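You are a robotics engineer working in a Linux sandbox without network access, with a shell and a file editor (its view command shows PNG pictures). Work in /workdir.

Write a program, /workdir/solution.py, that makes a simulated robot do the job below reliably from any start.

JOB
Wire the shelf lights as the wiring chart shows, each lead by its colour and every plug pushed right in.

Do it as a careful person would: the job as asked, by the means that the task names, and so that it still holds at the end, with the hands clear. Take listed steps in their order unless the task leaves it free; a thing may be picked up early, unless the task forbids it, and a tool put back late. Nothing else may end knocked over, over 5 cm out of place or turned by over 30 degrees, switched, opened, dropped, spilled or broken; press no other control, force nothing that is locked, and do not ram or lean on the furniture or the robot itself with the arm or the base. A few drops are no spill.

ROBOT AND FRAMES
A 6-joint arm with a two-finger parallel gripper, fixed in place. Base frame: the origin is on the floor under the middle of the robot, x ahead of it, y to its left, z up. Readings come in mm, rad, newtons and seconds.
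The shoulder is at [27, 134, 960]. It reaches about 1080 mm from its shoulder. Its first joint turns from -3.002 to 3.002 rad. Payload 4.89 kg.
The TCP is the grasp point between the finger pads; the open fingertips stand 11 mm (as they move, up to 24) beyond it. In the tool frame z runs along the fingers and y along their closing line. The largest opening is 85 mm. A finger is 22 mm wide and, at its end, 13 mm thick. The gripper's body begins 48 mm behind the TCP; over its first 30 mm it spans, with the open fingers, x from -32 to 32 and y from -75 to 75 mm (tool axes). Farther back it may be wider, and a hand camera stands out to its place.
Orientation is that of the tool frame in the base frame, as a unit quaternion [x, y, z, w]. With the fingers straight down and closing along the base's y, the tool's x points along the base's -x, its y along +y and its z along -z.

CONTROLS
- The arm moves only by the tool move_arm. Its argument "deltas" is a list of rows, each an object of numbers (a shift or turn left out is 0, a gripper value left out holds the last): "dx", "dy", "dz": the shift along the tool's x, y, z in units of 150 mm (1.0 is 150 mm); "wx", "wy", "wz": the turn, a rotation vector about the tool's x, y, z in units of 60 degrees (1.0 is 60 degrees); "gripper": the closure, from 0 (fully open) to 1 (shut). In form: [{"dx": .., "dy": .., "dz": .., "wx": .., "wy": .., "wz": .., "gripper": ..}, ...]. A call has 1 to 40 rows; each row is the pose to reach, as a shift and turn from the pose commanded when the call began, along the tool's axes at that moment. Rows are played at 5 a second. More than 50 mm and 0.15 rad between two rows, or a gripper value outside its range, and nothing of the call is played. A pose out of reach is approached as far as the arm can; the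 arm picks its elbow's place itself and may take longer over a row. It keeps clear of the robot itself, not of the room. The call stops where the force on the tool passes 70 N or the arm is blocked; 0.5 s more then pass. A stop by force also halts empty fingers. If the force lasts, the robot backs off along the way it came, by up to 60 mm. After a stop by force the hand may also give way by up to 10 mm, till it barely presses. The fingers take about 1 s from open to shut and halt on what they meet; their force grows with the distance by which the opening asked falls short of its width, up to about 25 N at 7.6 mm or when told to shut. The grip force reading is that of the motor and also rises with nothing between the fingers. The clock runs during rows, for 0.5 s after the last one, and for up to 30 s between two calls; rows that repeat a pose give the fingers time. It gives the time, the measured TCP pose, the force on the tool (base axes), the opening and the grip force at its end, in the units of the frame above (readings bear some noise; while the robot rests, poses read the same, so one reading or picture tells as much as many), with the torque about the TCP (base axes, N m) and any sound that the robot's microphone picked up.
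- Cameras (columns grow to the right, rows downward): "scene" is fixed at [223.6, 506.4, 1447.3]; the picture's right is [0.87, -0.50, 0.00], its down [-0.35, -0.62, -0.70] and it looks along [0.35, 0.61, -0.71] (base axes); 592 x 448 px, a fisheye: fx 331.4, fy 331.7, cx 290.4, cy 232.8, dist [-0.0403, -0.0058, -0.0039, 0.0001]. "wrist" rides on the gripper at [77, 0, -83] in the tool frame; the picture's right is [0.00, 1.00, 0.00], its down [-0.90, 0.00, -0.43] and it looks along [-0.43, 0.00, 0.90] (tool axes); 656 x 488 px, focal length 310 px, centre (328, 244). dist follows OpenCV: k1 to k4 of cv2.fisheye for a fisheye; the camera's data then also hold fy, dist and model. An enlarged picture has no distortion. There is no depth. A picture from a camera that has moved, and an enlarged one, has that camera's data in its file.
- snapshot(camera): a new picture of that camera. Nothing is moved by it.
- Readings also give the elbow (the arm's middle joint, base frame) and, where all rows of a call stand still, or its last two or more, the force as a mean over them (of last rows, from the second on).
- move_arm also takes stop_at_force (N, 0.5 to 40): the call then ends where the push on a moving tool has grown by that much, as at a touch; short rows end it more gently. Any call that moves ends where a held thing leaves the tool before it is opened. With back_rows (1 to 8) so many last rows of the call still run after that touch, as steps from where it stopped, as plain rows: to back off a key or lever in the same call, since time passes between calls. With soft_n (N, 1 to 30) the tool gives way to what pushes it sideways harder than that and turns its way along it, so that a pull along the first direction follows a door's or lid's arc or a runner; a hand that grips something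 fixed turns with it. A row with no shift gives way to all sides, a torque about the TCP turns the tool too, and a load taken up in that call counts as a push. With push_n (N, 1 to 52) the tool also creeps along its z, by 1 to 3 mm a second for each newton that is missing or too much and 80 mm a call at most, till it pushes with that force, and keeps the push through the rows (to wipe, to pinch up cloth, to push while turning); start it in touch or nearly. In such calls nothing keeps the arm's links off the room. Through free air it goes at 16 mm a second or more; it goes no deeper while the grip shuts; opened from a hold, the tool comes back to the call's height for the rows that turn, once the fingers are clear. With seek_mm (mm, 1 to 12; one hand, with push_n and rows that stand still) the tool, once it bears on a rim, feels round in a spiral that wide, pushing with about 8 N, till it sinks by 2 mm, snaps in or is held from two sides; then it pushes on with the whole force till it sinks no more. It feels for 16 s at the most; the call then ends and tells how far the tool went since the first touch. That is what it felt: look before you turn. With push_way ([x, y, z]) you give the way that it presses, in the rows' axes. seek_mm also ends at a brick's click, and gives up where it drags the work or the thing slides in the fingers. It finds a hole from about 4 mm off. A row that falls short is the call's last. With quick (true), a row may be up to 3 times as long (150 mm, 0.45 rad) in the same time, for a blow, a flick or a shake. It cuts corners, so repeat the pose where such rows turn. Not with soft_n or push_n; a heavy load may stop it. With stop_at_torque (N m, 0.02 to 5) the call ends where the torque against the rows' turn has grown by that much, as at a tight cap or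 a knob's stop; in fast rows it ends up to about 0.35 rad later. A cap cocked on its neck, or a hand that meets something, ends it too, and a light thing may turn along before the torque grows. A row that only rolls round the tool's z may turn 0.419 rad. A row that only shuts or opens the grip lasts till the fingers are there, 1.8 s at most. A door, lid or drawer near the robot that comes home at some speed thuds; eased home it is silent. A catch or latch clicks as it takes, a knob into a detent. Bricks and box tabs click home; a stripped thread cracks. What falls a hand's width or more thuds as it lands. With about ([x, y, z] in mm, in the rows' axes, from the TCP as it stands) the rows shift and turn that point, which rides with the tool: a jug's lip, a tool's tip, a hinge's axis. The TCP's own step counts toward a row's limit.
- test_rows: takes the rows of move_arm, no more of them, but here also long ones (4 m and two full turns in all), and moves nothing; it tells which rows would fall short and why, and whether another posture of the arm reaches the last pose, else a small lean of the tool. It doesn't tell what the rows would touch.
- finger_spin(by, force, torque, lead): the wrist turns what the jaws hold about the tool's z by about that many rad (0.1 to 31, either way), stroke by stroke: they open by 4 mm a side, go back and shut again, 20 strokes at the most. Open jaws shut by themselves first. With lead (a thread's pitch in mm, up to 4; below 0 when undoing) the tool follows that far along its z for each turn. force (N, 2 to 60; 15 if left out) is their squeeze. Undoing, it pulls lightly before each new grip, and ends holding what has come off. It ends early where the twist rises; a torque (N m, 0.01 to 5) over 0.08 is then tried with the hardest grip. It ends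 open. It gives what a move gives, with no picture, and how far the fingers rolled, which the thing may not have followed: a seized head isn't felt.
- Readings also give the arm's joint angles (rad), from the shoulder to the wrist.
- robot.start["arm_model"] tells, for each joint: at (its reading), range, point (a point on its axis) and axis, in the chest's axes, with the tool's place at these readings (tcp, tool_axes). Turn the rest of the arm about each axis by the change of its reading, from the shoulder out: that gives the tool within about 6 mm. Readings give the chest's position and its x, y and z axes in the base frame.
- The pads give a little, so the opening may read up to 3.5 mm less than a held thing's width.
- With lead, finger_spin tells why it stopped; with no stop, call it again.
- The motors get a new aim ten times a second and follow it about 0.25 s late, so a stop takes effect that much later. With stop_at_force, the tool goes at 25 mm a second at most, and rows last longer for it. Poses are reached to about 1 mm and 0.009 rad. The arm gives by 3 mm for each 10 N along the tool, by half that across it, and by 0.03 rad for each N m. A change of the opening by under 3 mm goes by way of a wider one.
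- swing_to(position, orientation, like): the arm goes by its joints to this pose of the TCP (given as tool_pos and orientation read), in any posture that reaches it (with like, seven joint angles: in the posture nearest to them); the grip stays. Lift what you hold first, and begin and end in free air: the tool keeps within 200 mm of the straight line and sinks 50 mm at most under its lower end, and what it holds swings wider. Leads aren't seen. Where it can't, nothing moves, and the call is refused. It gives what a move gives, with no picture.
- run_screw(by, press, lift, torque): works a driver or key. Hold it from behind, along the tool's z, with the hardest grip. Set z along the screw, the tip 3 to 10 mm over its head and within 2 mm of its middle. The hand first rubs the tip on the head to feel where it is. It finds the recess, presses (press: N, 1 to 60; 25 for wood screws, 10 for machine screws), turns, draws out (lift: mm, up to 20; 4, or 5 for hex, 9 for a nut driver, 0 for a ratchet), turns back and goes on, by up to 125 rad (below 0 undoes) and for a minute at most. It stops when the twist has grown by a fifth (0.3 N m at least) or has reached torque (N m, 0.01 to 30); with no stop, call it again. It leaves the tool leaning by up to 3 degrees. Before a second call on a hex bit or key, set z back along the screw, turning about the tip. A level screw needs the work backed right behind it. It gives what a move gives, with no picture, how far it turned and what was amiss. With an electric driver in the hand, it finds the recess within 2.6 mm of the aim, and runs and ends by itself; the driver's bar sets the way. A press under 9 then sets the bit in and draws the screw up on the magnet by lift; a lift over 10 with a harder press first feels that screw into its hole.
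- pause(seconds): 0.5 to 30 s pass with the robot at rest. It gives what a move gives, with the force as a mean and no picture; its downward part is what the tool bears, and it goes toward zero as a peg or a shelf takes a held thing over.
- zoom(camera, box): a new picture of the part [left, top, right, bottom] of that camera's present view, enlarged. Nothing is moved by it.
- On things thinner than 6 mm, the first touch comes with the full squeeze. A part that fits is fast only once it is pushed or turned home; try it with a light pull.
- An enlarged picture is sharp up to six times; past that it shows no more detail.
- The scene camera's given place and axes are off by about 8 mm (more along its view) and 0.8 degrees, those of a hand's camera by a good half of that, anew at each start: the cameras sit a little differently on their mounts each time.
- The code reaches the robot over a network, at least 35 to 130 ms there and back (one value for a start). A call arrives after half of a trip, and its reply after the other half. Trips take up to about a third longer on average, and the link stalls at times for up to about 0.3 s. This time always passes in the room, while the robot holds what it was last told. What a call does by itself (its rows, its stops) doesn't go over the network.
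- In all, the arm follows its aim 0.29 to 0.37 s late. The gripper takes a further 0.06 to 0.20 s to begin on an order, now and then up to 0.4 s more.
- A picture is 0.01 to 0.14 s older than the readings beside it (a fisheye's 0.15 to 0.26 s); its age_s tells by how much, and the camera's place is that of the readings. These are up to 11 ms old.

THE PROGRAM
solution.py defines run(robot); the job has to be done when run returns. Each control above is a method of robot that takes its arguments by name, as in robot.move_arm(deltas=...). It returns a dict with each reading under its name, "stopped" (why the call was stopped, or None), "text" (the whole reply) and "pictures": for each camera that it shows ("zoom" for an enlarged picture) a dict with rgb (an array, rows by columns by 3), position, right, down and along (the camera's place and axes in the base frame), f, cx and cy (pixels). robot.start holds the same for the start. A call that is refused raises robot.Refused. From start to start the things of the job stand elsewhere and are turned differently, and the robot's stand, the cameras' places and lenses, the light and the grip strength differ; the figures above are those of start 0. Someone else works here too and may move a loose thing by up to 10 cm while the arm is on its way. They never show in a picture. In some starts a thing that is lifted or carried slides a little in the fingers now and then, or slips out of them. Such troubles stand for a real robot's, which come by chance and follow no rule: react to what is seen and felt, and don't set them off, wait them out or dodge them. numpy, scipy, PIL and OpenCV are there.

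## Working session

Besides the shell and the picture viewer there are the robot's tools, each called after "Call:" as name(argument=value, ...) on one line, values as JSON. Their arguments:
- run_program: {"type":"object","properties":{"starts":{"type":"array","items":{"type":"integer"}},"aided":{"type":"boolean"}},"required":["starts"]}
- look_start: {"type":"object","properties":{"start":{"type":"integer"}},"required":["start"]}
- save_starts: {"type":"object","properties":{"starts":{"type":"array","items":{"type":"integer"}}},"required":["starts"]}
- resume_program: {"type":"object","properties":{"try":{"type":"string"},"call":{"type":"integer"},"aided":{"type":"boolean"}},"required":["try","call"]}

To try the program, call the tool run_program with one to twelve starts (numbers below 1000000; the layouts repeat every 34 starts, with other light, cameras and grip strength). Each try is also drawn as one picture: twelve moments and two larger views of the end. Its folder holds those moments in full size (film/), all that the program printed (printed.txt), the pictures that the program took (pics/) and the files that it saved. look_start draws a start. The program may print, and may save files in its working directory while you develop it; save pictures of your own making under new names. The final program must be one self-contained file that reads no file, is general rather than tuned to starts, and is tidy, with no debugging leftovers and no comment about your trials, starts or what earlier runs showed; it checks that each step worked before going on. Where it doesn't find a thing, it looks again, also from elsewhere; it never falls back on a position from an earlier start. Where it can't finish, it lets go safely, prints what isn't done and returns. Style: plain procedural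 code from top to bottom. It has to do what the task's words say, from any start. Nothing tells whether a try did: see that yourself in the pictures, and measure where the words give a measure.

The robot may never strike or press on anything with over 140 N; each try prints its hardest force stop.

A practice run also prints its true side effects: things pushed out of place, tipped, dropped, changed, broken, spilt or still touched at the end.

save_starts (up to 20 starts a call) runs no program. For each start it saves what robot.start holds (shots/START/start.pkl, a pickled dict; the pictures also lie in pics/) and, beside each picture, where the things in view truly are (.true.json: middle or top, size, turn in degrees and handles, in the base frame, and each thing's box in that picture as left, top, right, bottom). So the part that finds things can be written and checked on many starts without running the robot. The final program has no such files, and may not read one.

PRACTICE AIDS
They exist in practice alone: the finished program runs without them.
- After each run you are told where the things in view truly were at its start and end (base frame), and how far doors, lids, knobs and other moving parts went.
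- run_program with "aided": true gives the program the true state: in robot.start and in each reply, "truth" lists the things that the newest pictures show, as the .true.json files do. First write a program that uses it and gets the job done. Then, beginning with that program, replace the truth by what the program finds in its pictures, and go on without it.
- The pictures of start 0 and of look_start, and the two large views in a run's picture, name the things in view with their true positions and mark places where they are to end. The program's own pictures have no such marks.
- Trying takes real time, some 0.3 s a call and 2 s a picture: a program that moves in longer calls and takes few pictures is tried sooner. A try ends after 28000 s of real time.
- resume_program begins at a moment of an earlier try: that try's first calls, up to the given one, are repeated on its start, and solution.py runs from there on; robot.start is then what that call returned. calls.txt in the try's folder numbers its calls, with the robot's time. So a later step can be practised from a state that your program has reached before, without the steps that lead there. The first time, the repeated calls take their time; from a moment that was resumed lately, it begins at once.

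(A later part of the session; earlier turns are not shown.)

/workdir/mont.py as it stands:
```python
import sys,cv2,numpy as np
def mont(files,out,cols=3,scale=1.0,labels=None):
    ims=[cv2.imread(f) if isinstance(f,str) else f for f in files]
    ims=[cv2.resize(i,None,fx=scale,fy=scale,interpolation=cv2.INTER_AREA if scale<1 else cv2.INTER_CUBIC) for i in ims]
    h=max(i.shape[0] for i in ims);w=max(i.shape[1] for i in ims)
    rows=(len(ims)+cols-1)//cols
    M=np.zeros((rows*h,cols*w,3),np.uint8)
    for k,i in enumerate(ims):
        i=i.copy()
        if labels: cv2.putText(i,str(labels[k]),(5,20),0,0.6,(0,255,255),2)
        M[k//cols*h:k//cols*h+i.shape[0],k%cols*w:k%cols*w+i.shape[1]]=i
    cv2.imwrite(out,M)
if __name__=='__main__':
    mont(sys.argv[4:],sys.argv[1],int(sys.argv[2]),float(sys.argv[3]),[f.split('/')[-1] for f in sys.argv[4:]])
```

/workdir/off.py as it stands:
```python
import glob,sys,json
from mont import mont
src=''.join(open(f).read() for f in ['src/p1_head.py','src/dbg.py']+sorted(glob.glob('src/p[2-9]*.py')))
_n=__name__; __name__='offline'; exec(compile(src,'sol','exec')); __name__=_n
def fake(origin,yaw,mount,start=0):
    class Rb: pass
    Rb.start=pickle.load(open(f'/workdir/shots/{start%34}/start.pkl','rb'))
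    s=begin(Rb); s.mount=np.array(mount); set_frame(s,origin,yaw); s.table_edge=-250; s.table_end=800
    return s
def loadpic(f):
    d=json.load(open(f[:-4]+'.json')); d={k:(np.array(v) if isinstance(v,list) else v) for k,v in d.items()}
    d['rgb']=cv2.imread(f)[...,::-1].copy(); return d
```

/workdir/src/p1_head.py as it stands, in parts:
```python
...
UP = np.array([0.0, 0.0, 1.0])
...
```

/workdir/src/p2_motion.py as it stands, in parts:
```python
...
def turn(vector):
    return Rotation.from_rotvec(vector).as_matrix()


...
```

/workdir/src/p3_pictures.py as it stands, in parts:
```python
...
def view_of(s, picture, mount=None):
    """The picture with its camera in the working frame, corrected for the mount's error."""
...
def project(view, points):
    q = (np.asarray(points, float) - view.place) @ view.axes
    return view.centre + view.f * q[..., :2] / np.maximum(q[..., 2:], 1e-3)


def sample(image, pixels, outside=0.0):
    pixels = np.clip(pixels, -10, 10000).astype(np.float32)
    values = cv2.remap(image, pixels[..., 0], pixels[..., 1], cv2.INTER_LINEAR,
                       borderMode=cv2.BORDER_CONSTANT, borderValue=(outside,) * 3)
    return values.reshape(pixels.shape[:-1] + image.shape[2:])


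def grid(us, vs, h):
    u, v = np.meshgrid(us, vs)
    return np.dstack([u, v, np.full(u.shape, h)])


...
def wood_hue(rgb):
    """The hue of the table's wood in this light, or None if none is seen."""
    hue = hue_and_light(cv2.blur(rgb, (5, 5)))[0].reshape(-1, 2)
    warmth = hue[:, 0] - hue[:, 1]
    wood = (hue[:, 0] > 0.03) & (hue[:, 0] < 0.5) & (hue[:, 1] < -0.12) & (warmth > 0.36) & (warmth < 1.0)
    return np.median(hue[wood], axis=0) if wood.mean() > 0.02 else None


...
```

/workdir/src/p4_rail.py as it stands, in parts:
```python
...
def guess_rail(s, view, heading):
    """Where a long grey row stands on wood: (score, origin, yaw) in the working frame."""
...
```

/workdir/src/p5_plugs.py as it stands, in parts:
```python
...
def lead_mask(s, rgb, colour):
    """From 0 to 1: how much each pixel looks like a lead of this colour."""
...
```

View /workdir/runs/011_start0/film.png

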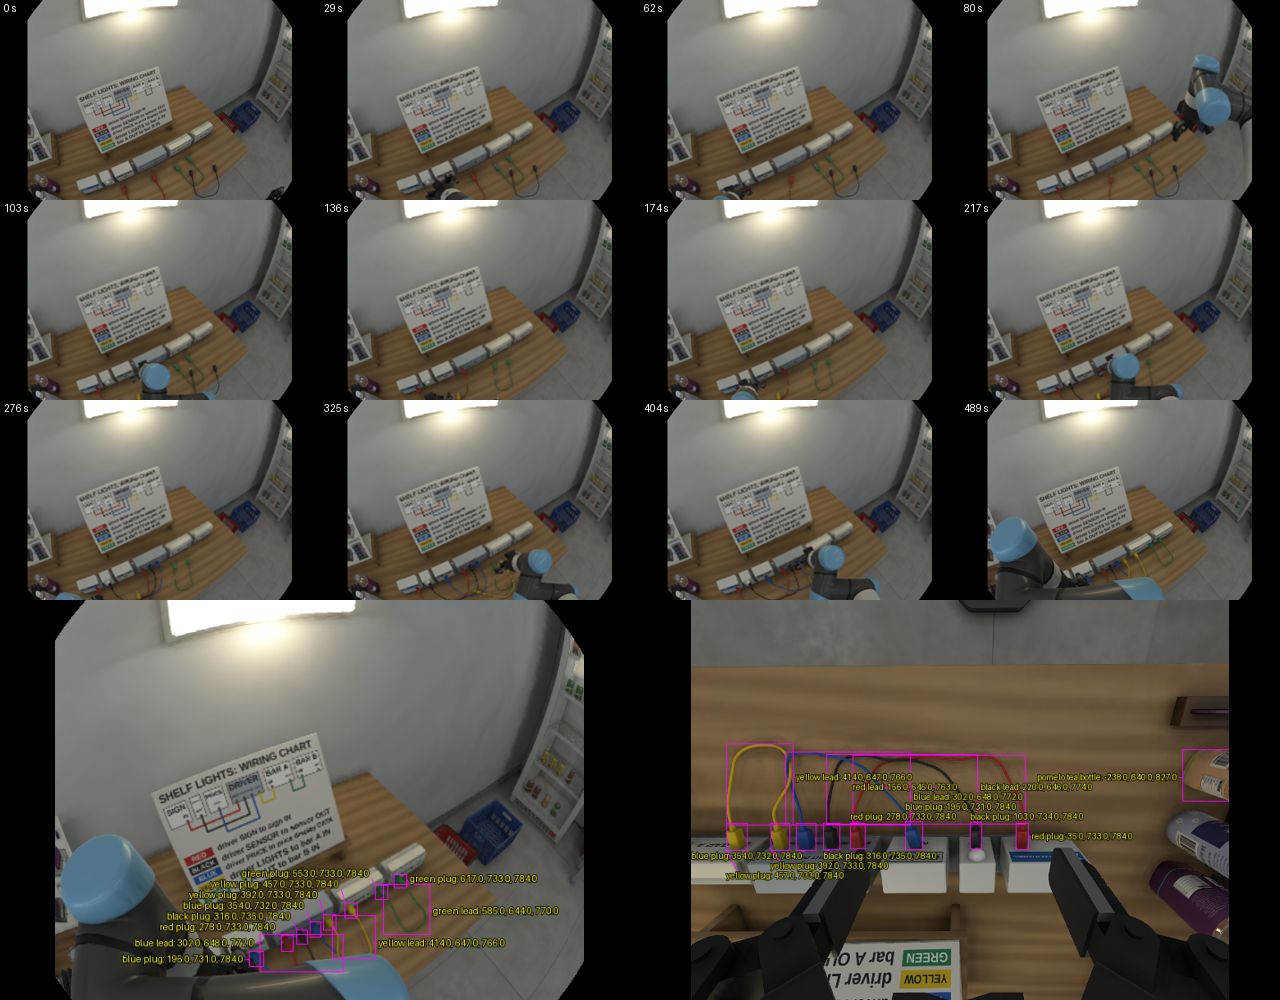

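```bash
cd /workdir && python - <<'E'
from mont import mont
import cv2,numpy as np
fs=['runs/011_start0/map%02d.jpg'%k for k in range(1,14)]
mont(fs[:12],'v/a.jpg',3,0.8,[str(k) for k in range(1,13)])
E
```

```text
(no output)
```

View /workdir/v/a.jpg

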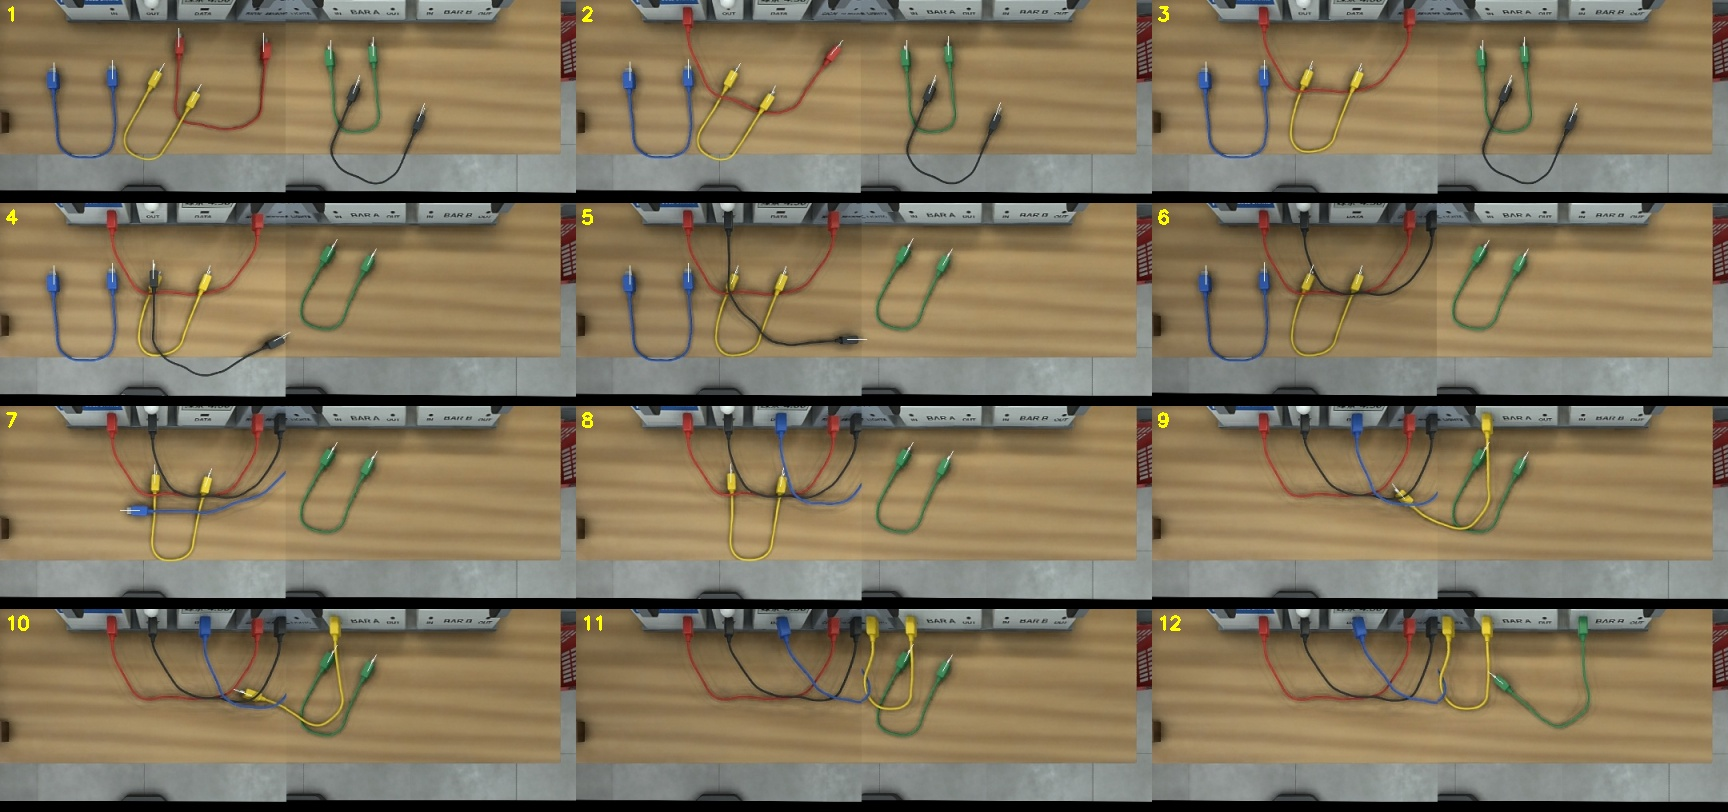

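```bash
cd /workdir && ls shots/0 shots/0/pics && python - <<'E'
import json
d=json.load(open('shots/3/pics/000_scene.true.json'))
print(type(d))
for t in (d if isinstance(d,list) else d.get('things',d)): print(t)
E
cat geo.py | head -50; ls v | head -80
```

```text
shots/0:
pics
start.pkl

shots/0/pics:
000_scene.json
000_scene.png
000_scene.true.json
000_wrist.json
000_wrist.png
000_wrist.true.json
<class 'dict'>
{'name': 'red lead', 'centre': [373.0, 490.0, 743.0], 'corners': [[447.0, 501.0, 742.0], [410.0, 597.0, 747.0], [266.0, 527.0, 747.0], [321.0, 432.0, 742.0]], 'top_z': 748.0, 'box': [69, 211, 111, 249]}
{'name': 'red plug', 'centre': [256.0, 547.0, 747.0], 'size': [15.0, 15.0, 50.0], 'yaw': 26.0, 'tilt': 90, 'foot_top_z': [740.0, 755.0], 'box': [61, 238, 70, 244]}
{'name': 'red plug', 'centre': [400.0, 617.0, 747.0], 'size': [15.0, 15.0, 50.0], 'yaw': 26.0, 'tilt': 90, 'foot_top_z': [740.0, 755.0]}
{'name': 'black lead', 'centre': [679.0, 448.0, 742.0], 'corners': [[735.0, 424.0, 740.0], [726.0, 537.0, 747.0], [597.0, 506.0, 747.0], [630.0, 410.0, 739.0]], 'top_z': 748.0, 'box': [141, 174, 182, 203]}
{'name': 'black plug', 'centre': [591.0, 531.0, 747.0], 'size': [15.0, 15.0, 54.0], 'yaw': 14.0, 'tilt': 90, 'foot_top_z': [740.0, 755.0]}
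{'name': 'black plug', 'centre': [720.0, 562.0, 747.0], 'size': [15.0, 15.0, 54.0], 'yaw': 14.0, 'tilt': 90, 'foot_top_z': [740.0, 755.0]}
{'name': 'blue lead', 'centre': [-78.0, 574.0, 743.0], 'corners': [[-6.0, 630.0, 747.0], [-112.0, 659.0, 747.0], [-130.0, 552.0, 742.0], [-48.0, 526.0, 742.0]], 'top_z': 748.0, 'box': [-10, 266, 15, 307]}
{'name': 'blue plug', 'centre': [-106.0, 681.0, 747.0], 'size': [18.0, 15.0, 49.0], 'yaw': -15.0, 'tilt': 90, 'foot_top_z': [740.0, 755.0], 'box': [-10, 272, -4, 282]}
{'name': 'blue plug', 'centre': [0.0, 651.0, 747.0], 'size': [18.0, 15.0, 49.0], 'yaw': -15.0, 'tilt': 90, 'foot_top_z': [740.0, 755.0], 'box': [8, 261, 13, 270]}
{'name': 'yellow lead', 'centre': [166.0, 482.0, 743.0], 'corners': [[207.0, 453.0, 742.0], [184.0, 559.0, 747.0], [108.0, 534.0, 747.0], [153.0, 430.0, 742.0]], 'top_z': 748.0, 'box': [35, 250, 65, 278]}
{'name': 'yellow plug', 'centre': [101.0, 556.0, 747.0], 'size': [15.0, 15.0, 50.0], 'yaw': 18.0, 'tilt': 90, 'foot_top_z': [740.0, 755.0], 'box': [30, 259, 37, 268]}
{'name': 'yellow plug', 'centre': [177.0, 580.0, 747.0], 'size': [15.0, 15.0, 50.0], 'yaw': 18.0, 'tilt': 90, 'foot_top_z': [740.0, 755.0], 'box': [44, 244, 50, 251]}
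{'name': 'green lead', 'centre': [516.0, 554.0, 743.0], 'corners': [[561.0, 529.0, 742.0], [534.0, 631.0, 747.0], [458.0, 607.0, 747.0], [499.0, 506.0, 742.0]], 'top_z': 748.0, 'box': [101, 190, 132, 211]}
{'name': 'green plug', 'centre': [451.0, 628.0, 747.0], 'size': [15.0, 15.0, 50.0], 'yaw': 18.0, 'tilt': 90, 'foot_top_z': [740.0, 755.0]}
{'name': 'green plug', 'centre': [527.0, 653.0, 747.0], 'size': [15.0, 15.0, 50.0], 'yaw': 18.0, 'tilt': 90, 'foot_top_z': [740.0, 755.0]}
import numpy as np, cv2, pickle
from scipy.spatial.transform import Rotation as Rot
from scipy.optimize import least_squares
def camRt(pic,cal=np.zeros(6)):
    R=np.column_stack([pic['right'],pic['down'],pic['along']]).astype(float)
    U,_,Vt=np.linalg.svd(R); R=U@Vt
    return R@Rot.from_rotvec(cal[3:6]).as_matrix(), pic['position']+R@cal[:3]
def proj(pic,P,cal=np.zeros(6),fs=1.0,k1=0.0):
    R,t=camRt(pic,cal); Q=(np.atleast_2d(P)-t)@R
    xy=Q[:,:2]/Q[:,2:]
    xy=xy*(1+k1*(xy**2).sum(1,keepdims=True))
    return xy*pic['f']*fs+[pic['cx'],pic['cy']]
def ray(pic,uv,cal=np.zeros(6)):
    R,t=camRt(pic,cal); uv=np.atleast_2d(uv)
    d=np.column_stack([(uv-[pic['cx'],pic['cy']])/pic['f'],np.ones(len(uv))])@R.T
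    return t,d
def blobs(pic):
    g=pic['rgb'].astype(np.float32).mean(2)
    k=int(31*pic['f']/310)|1
    bg=cv2.morphologyEx(cv2.GaussianBlur(g,(0,0),1.0),cv2.MORPH_CLOSE,np.ones((k,k),np.uint8))
    m=(g<0.55*bg).astype(np.uint8)
    n,lab,st,c=cv2.connectedComponentsWithStats(m)
    out=[]
    for i in range(1,n):
        x,y,w,h,a=st[i]
        if a<8 or a>3000: continue
        ys,xs=np.nonzero(lab[y:y+h,x:x+w]==i)
        C=np.cov(np.vstack([xs,ys]))+np.eye(2)/12
        fill=a/(4*np.pi*np.sqrt(np.linalg.det(C)))
        if fill>0.9: out.append((c[i][0],c[i][1],a,fill))
    return np.array(out)
def refine(pic,uv,rad):
    """sub-pixel centroid of a dark hole"""
    g=pic['rgb'].astype(np.float32).mean(2)
    x0,y0=int(round(uv[0])),int(round(uv[1])); r=int(rad)
    if x0-r<0 or y0-r<0 or x0+r>=g.shape[1] or y0+r>=g.shape[0]: return None
    w=g[y0-r:y0+r+1,x0-r:x0+r+1]
    bg=np.percentile(w,75); lo=w[r-1:r+2,r-1:r+2].min()
    m=(w<(bg+lo)/2).astype(np.uint8)
    n,lab=cv2.connectedComponents(m)
    if lab[r,r]==0: return None
    m=cv2.dilate((lab==lab[r,r]).astype(np.uint8),np.ones((3,3),np.uint8))
    lo=np.median(w[cv2.erode(m,np.ones((5,5),np.uint8))>0]) if cv2.erode(m,np.ones((5,5),np.uint8)).any() else lo
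    a=np.clip((bg-w)/(bg-lo)*1.4-0.2,0,1)*m
    ys,xs=np.mgrid[-r:r+1,-r:r+1]
    return np.array([x0+(a*xs).sum()/a.sum(),y0+(a*ys).sum()/a.sum()]),a.sum()
a.jpg
a.png
b.png
sc0.png
sc1.png
sc2.png
sc3.png
wr0.png
wr1.png
wr2.png
wr3.png
```

```bash
cd /workdir && cat > lay.py <<'E'
import off,json,pickle,numpy as np,cv2
from off import *
from types import SimpleNamespace
def fish(view,points):
    q=(np.asarray(points,float)-view.place)@view.axes
    r=np.hypot(q[...,0],q[...,1])+1e-9; th=np.arctan2(r,q[...,2]); k=view.picture['dist']
    td=th*(1+k[0]*th**2+k[1]*th**4+k[2]*th**6+k[3]*th**8)
    return view.centre+view.f*q[...,:2]*(td/r)[...,None]
off.project=fish; off.clear_of_fingers=lambda v: np.ones(v.rgb.shape[:2],np.float32)
out={}
for k in range(34):
    s=fake((0,0,740),0,np.zeros(6),k)
    pic=s.robot.start['pictures']['scene']
    view=view_of(s,pic)
    b=[off.guess_rail(s,view,h) for h in (-20,)][0]
    yaw=0 if b[2]>-22 else -45
    ax=turn(UP*np.radians(yaw))
    th={}
    for f in ('scene','wrist'):
        d=json.load(open(f'shots/{k}/pics/000_{f}.true.json'))
        for t in d['things']: th[(t['name'],tuple(t['centre']))]=t
    o=b[1]+turn(UP*np.radians(b[2]))[:,0]*300-ax[:,0]*300
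    P={}
    for (n,c),t in th.items():
        if n.endswith('plug'):
            q=ax.T@(np.array(c)-o); P.setdefault(n.split()[0],[]).append((round(q[0]),round(q[1]),round(t['yaw']-yaw)))
    out[k]=dict(origin=o,yaw=yaw,plugs=P,shoulder=s.shoulder)
    print(k,'%.2f'%b[0],o[:2].round(),yaw,' | '.join(c[:3]+' '+' '.join('%d,%d'%p[:2] for p in sorted(P.get(c,[])))+(' %d'%P[c][0][2] if c in P else '') for c in ('blue','yellow','red','green','black')))
pickle.dump(out,open('lay.pkl','wb'))
E
python lay.py
```

```text
0 0.98 [ 20. 748.] 0 blu -104,-113 6,-108 2 | yel 84,-109 155,-148 -29 | red 130,-49 290,-58 -3 | gre 414,-71 494,-65 5 | bla 459,-134 580,-187 -23
1 0.99 [ 73. 704.] 0 blu -76,-72 21,-122 -27 | yel 81,-177 132,-171 32 | red 304,-180 374,-106 -82 | gre 355,-55 432,-79 -17 | bla 597,-95 724,-59 16
2 0.95 [459. 543.] -45 blu 59,-69 25 | yel 146,-180 212,-135 34 | red 334,-78 494,-84 -2 | gre 363,-151 456,-154 12 | bla 590,-168 722,-178 -4
3 0.80 [ 84. 696.] 0 blu -190,-15 -84,-45 -15 | yel 17,-140 93,-116 18 | red 172,-149 316,-79 26 | gre 367,-68 443,-43 18 | bla 507,-165 636,-134 14
4 1.00 [ 84. 738.] 0 blu 13,-79 105,-139 -34 | yel 179,-131 259,-133 -2 | red 207,-47 365,-75 -10 | gre 320,-162 398,-179 -12 | bla 533,-181 663,-158 10
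5 0.80 [ 71. 663.] 0 blu -92,-130 16,-153 -12 | yel 189,-191 265,-173 12 | red 214,-70 345,-161 -35 | gre 339,-77 417,-96 -14 | bla 583,-119 714,-130 -5
6 0.88 [217. 707.] 0 blu -38,-184 72,-183 1 | yel 32,-78 110,-93 -11 | red 176,-111 334,-84 10 | gre 375,-76 455,-71 3 | bla 414,-162 543,-131 13
7 1.00 [ 30. 750.] 0 blu -126,-64 -18,-80 -8 | yel 80,-120 155,-148 -21 | red 210,-105 367,-84 8 | gre 327,-104 407,-94 7 | bla 571,-103 692,-156 -24
8 0.74 [ 96. 810.] 0 blu -111,-127 -10,-170 -23 | yel 80,-117 156,-140 -17 | red 280,-56 438,-76 -7 | gre 324,-127 399,-154 -18 | bla 447,-182 568,-129 23
9 0.91 [ 81. 731.] 0 blu -117,-21 -9,-43 -11 | yel 74,-63 152,-45 13 | red 211,-5 371,1 2 | gre 501,-34 9 | bla 460,-91 591,-67 11
10 0.92 [138. 673.] 0 blu -67,-88 36,-124 -19 | yel 149,-101 246,-126 4 | red 189,-26 344,-67 -14 | gre 461,-20 541,-22 -1 | bla 568,-97 -5
11 0.88 [621. 506.] -45 blu -207,-55 -100,-79 -13 | yel -41,-135 35,-111 17 | red 108,-69 267,-49 7 | gre 317,-112 395,-94 14 | bla 487,-95 619,-89 3
12 0.49 [804. 274.] -45 blu -517,-43 -426,-105 -34 | yel -319,-84 -253,-130 -34 | red -88,-57 72,-61 -1 | gre -53,-88 25,-65 16 | bla 172,-146 302,-125 9
13 0.90 [-1285.  -149.] 0 blu 1674,645 1763,580 -36 | yel 1814,469 1892,451 -13 | red 1953,541 2072,433 -43 | gre 1970,400 2013,333 -57 | bla 2188,264 2256,150 -59
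14 0.98 [ 30. 696.] 0 blu -82,-116 28,-121 -3 | yel 78,-76 154,-51 18 | red 223,-52 381,-78 -10 | gre 327,-165 405,-151 10 | bla 584,-88 716,-101 -6
15 0.71 [ 327. 1538.] 0 blu 114,-1067 -50 | yel 137,-1291 208,-1326 -23 | red 247,-1234 340,-1364 -54 | gre 385,-1401 454,-1442 -30 | bla 443,-1519 501,-1638 -61
16 0.63 [-485. 1136.] -45 blu 1053,35 1160,9 -13 | yel 1206,81 1285,70 -8 | red 1332,100 1491,83 -6 | gre 1554,96 1634,100 5 | bla 1591,115 1724,100 -2
17 0.99 [ 78. 804.] 0 blu -79,-95 31,-105 -5 | yel 76,-96 154,-115 -13 | red 205,-69 354,-127 -21 | gre 398,-135 477,-148 -9 | bla 550,-113 677,-75 17
18 0.99 [ 32. 742.] 0 blu -88,-119 3,-181 -34 | yel 70,-97 149,-105 -6 | red 212,-111 369,-84 10 | gre 417,-86 495,-103 -13 | bla 589,-62 713,-108 -20
19 0.93 [605. 463.] -45 blu -179,-64 -69,-67 -2 | yel -33,-79 47,-89 -7 | red 187,-76 346,-91 -5 | gre 305,-52 385,-53 -1 | bla 458,-113 589,-130 -8
20 0.99 [ 27. 796.] 0 blu -95,-103 15,-105 -1 | yel 112,-137 181,-178 -31 | red 200,-48 353,-95 -17 | gre 413,-106 492,-91 10 | bla 597,-141 706,-66 34
21 0.54 [202. 741.] 0 blu -82,-86 2 | yel 82,-159 162,-160 -1 | red 147,-51 299,-103 -19 | gre 354,-151 424,-111 30 | bla 491,-71 623,-71 0
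22 0.87 [-19. 772.] 0 blu 62,-168 168,-200 -17 | yel 231,-113 311,-112 1 | red 455,-86 610,-129 -16 | gre 570,-98 651,-95 2 | bla 730,-79 851,-132 -23
23 0.65 [147. 740.] 0 blu -50,-140 50,-94 25 | yel 9,-8 88,-20 -8 | red 153,18 313,18 0 | gre 336,-66 416,-74 -6 | bla 474,-115 604,-91 10
24 0.99 [ 84. 698.] 0 blu -109,-97 -1,-112 -8 | yel 80,-95 150,-83 10 | red 231,-82 375,-149 -26 | gre 422,-90 502,-91 -1 | bla 458,-68 590,-64 2
25 0.90 [ 97. 700.] 0 blu -152,-33 -44,-55 -11 | yel 52,-150 120,-108 31 | red 209,-62 362,-72 -3 | gre 430,-51 -35 | bla 
26 0.91 [149. 661.] 0 blu -119,-102 -9,-96 3 | yel 72,-114 151,-109 3 | red 194,-73 354,-86 -5 | gre 414,-105 491,-128 -17 | bla 543,-190 660,-129 28
27 0.98 [119. 643.] 0 blu -62,-88 42,-51 19 | yel 164,-135 242,-118 12 | red 221,-51 381,-38 5 | gre 341,-147 410,-187 -30 | bla 571,-142 689,-82 27
28 0.65 [620. 531.] -45 blu -183,-107 -73,-98 4 | yel 3,-82 82,-96 -10 | red 144,-169 272,-72 37 | gre 354,-128 427,-161 -25 | bla 480,-112 611,-110 0
29 0.85 [ 67. 696.] 0 blu 36,-88 134,-140 -28 | yel 179,-42 258,-54 -9 | red 214,-126 371,-93 12 | gre 422,-106 501,-90 11 | bla 568,-87 698,-66 9
30 0.40 [ 60. 750.] 0 blu -77,-106 26,-66 21 | yel 108,-62 187,-55 5 | red 234,-37 393,-56 -7 | gre 441,-16 520,-3 9 | bla 579,-71 691,-2 32
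31 0.92 [121. 689.] 0 blu -54,-144 41,-89 30 | yel  | red 211,-54 364,-100 -17 | gre 461,-70 536,-42 21 | bla 534,-173 666,-174 0
32 0.79 [-102.  801.] 0 blu 182,-144 -35 | yel 248,-101 328,-91 7 | red 381,-137 529,-79 21 | gre 582,-127 654,-93 25 | bla 726,-87 853,-50 16
33 0.97 [174. 690.] 0 blu -65,-63 31,-117 -29 | yel 86,-136 163,-114 16 | red 233,-140 362,-45 37 | gre 449,-40 529,-42 -1 | bla 448,-126 573,-84 19
```

```bash
cd /workdir && python - <<'E'
from mont import mont
ks=[7,8,9,12,15,3,18,29,30]
mont(['runs/011_start0/fit%03d.jpg'%k for k in ks],'v/a.jpg',3,0.75,[str(k) for k in ks])
E
```

```text
(no output)
```

View /workdir/v/a.jpg

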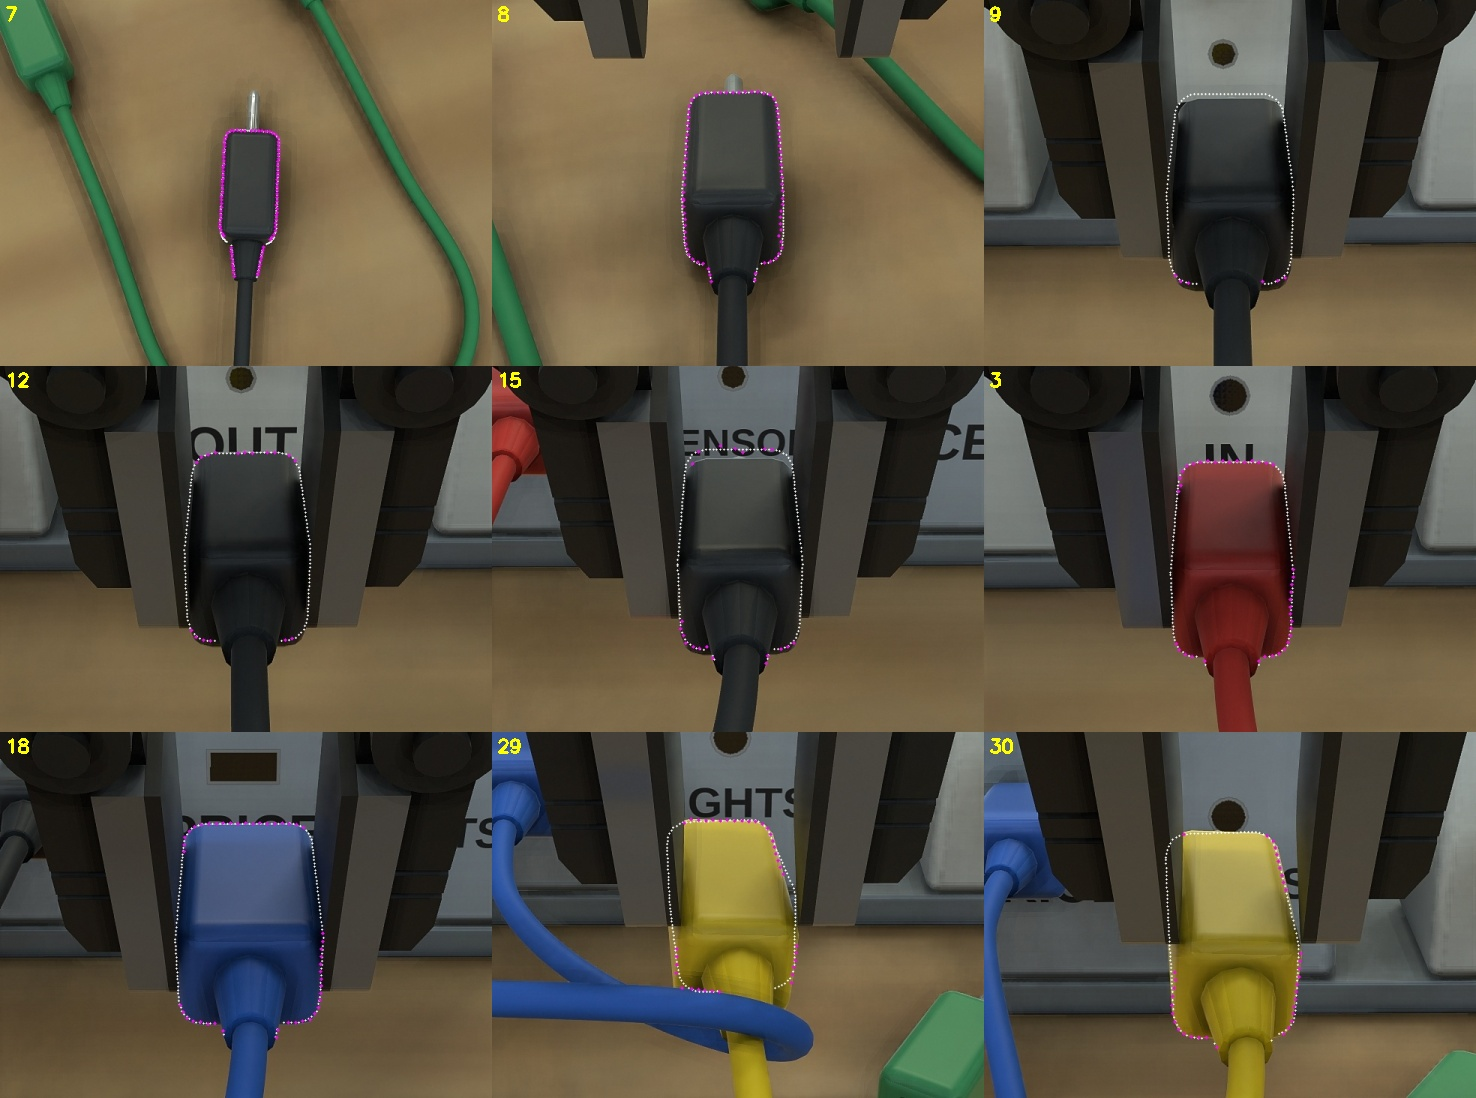

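```bash
cd /workdir && cat > m1.py <<'E'
from off import *
import glob
st=pickle.load(open('runs/011_start0/state.pkl','rb'))
s=fake(st['origin'],st['yaw'],st['mount'])
fs=sorted(glob.glob('runs/011_start0/pics/*_wrist.png'))
def rect(f,h):
    v=view_of(s,loadpic(f)); us,vs=np.arange(-220.,860.),np.arange(40.,-340.,-1)
    im=sample(v.rgb[...,::-1].copy(),project(v,grid(us,vs,h))); im=np.clip(im*1.4,0,255).astype(np.uint8)
    for u in range(-200,860,50): cv2.line(im,(u+220,0),(u+220,379),(255,255,255) if u%100==0 else (160,160,160),1); cv2.putText(im,str(u),(u+222,372),0,0.35,(0,0,0))
    for w in range(0,-340,-50): cv2.line(im,(0,40-w),(1079,40-w),(200,200,200),1)
    return im
print(fs[-2:],fs[10:12])
cv2.imwrite('v/a.jpg',np.vstack([rect(fs[-1],2),rect(fs[-2],2)]))
# cable lengths from first survey
from scipy import ndimage
views=[view_of(s,loadpic(f)) for f in fs[10:12]]
s.wood=wood_hue(np.vstack([v.rgb[:290] for v in views]))
from scipy.sparse.csgraph import dijkstra
import scipy.sparse as sp
ends={'red':[(115.5,-48.5,-3),(275,-57,-3)],'blue':[(-9,-107.8,2),(-119,-112,2)],'yellow':[(70,-109,-29),(139,-149,-29)],'green':[(479,-65,5),(400,-70,5)],'black':[(564,-187,-23),(443,-135,-23)]}
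us,vs=np.arange(-220.,860.),np.arange(-340.,0)
for c,e in ends.items():
    v=min(views,key=lambda v:abs(v.place[0]-e[0][0]))
    m=sample(lead_mask(s,v.rgb,c),project(v,grid(us,vs,2.)))
    cost=1+30*(1-m)**2
    idx=np.arange(m.size).reshape(m.shape); R=[];C=[];W=[]
    for dy,dx in [(0,1),(1,0),(1,1),(1,-1),(1,2),(2,1),(1,-2),(2,-1)]:
        a=idx[2:-2,2:-2]; b=np.roll(idx,(-dy,-dx),(0,1))[2:-2,2:-2]
        R.append(a.ravel());C.append(b.ravel());W.append((cost.ravel()[a]+cost.ravel()[b]).ravel()/2*np.hypot(dx,dy))
    G=sp.coo_matrix((np.concatenate(W),(np.concatenate(R),np.concatenate(C))),shape=(m.size,)*2)
    k=[idx[int(p[1]+340),int(p[0]+220)] for p in e]
    d,pr=dijkstra(G,directed=False,indices=k[0],return_predecessors=True)
    path=[k[1]]
    while path[-1]!=k[0]: path.append(pr[path[-1]])
    P=np.column_stack(np.unravel_index(path,m.shape))[::4]
    print(c,np.linalg.norm(np.diff(P,axis=0),axis=1).sum(),P[:,0].min()-340)
E
python m1.py
```

```text
['runs/011_start0/pics/322_wrist.png', 'runs/011_start0/pics/324_wrist.png'] ['runs/011_start0/pics/026_wrist.png', 'runs/011_start0/pics/028_wrist.png']
red 412.6689613731759 -201
blue 358.2360869756739 -254
yellow 327.842366522871 -258
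green 330.6656673243593 -207
black 375.5217486646543 -303
```

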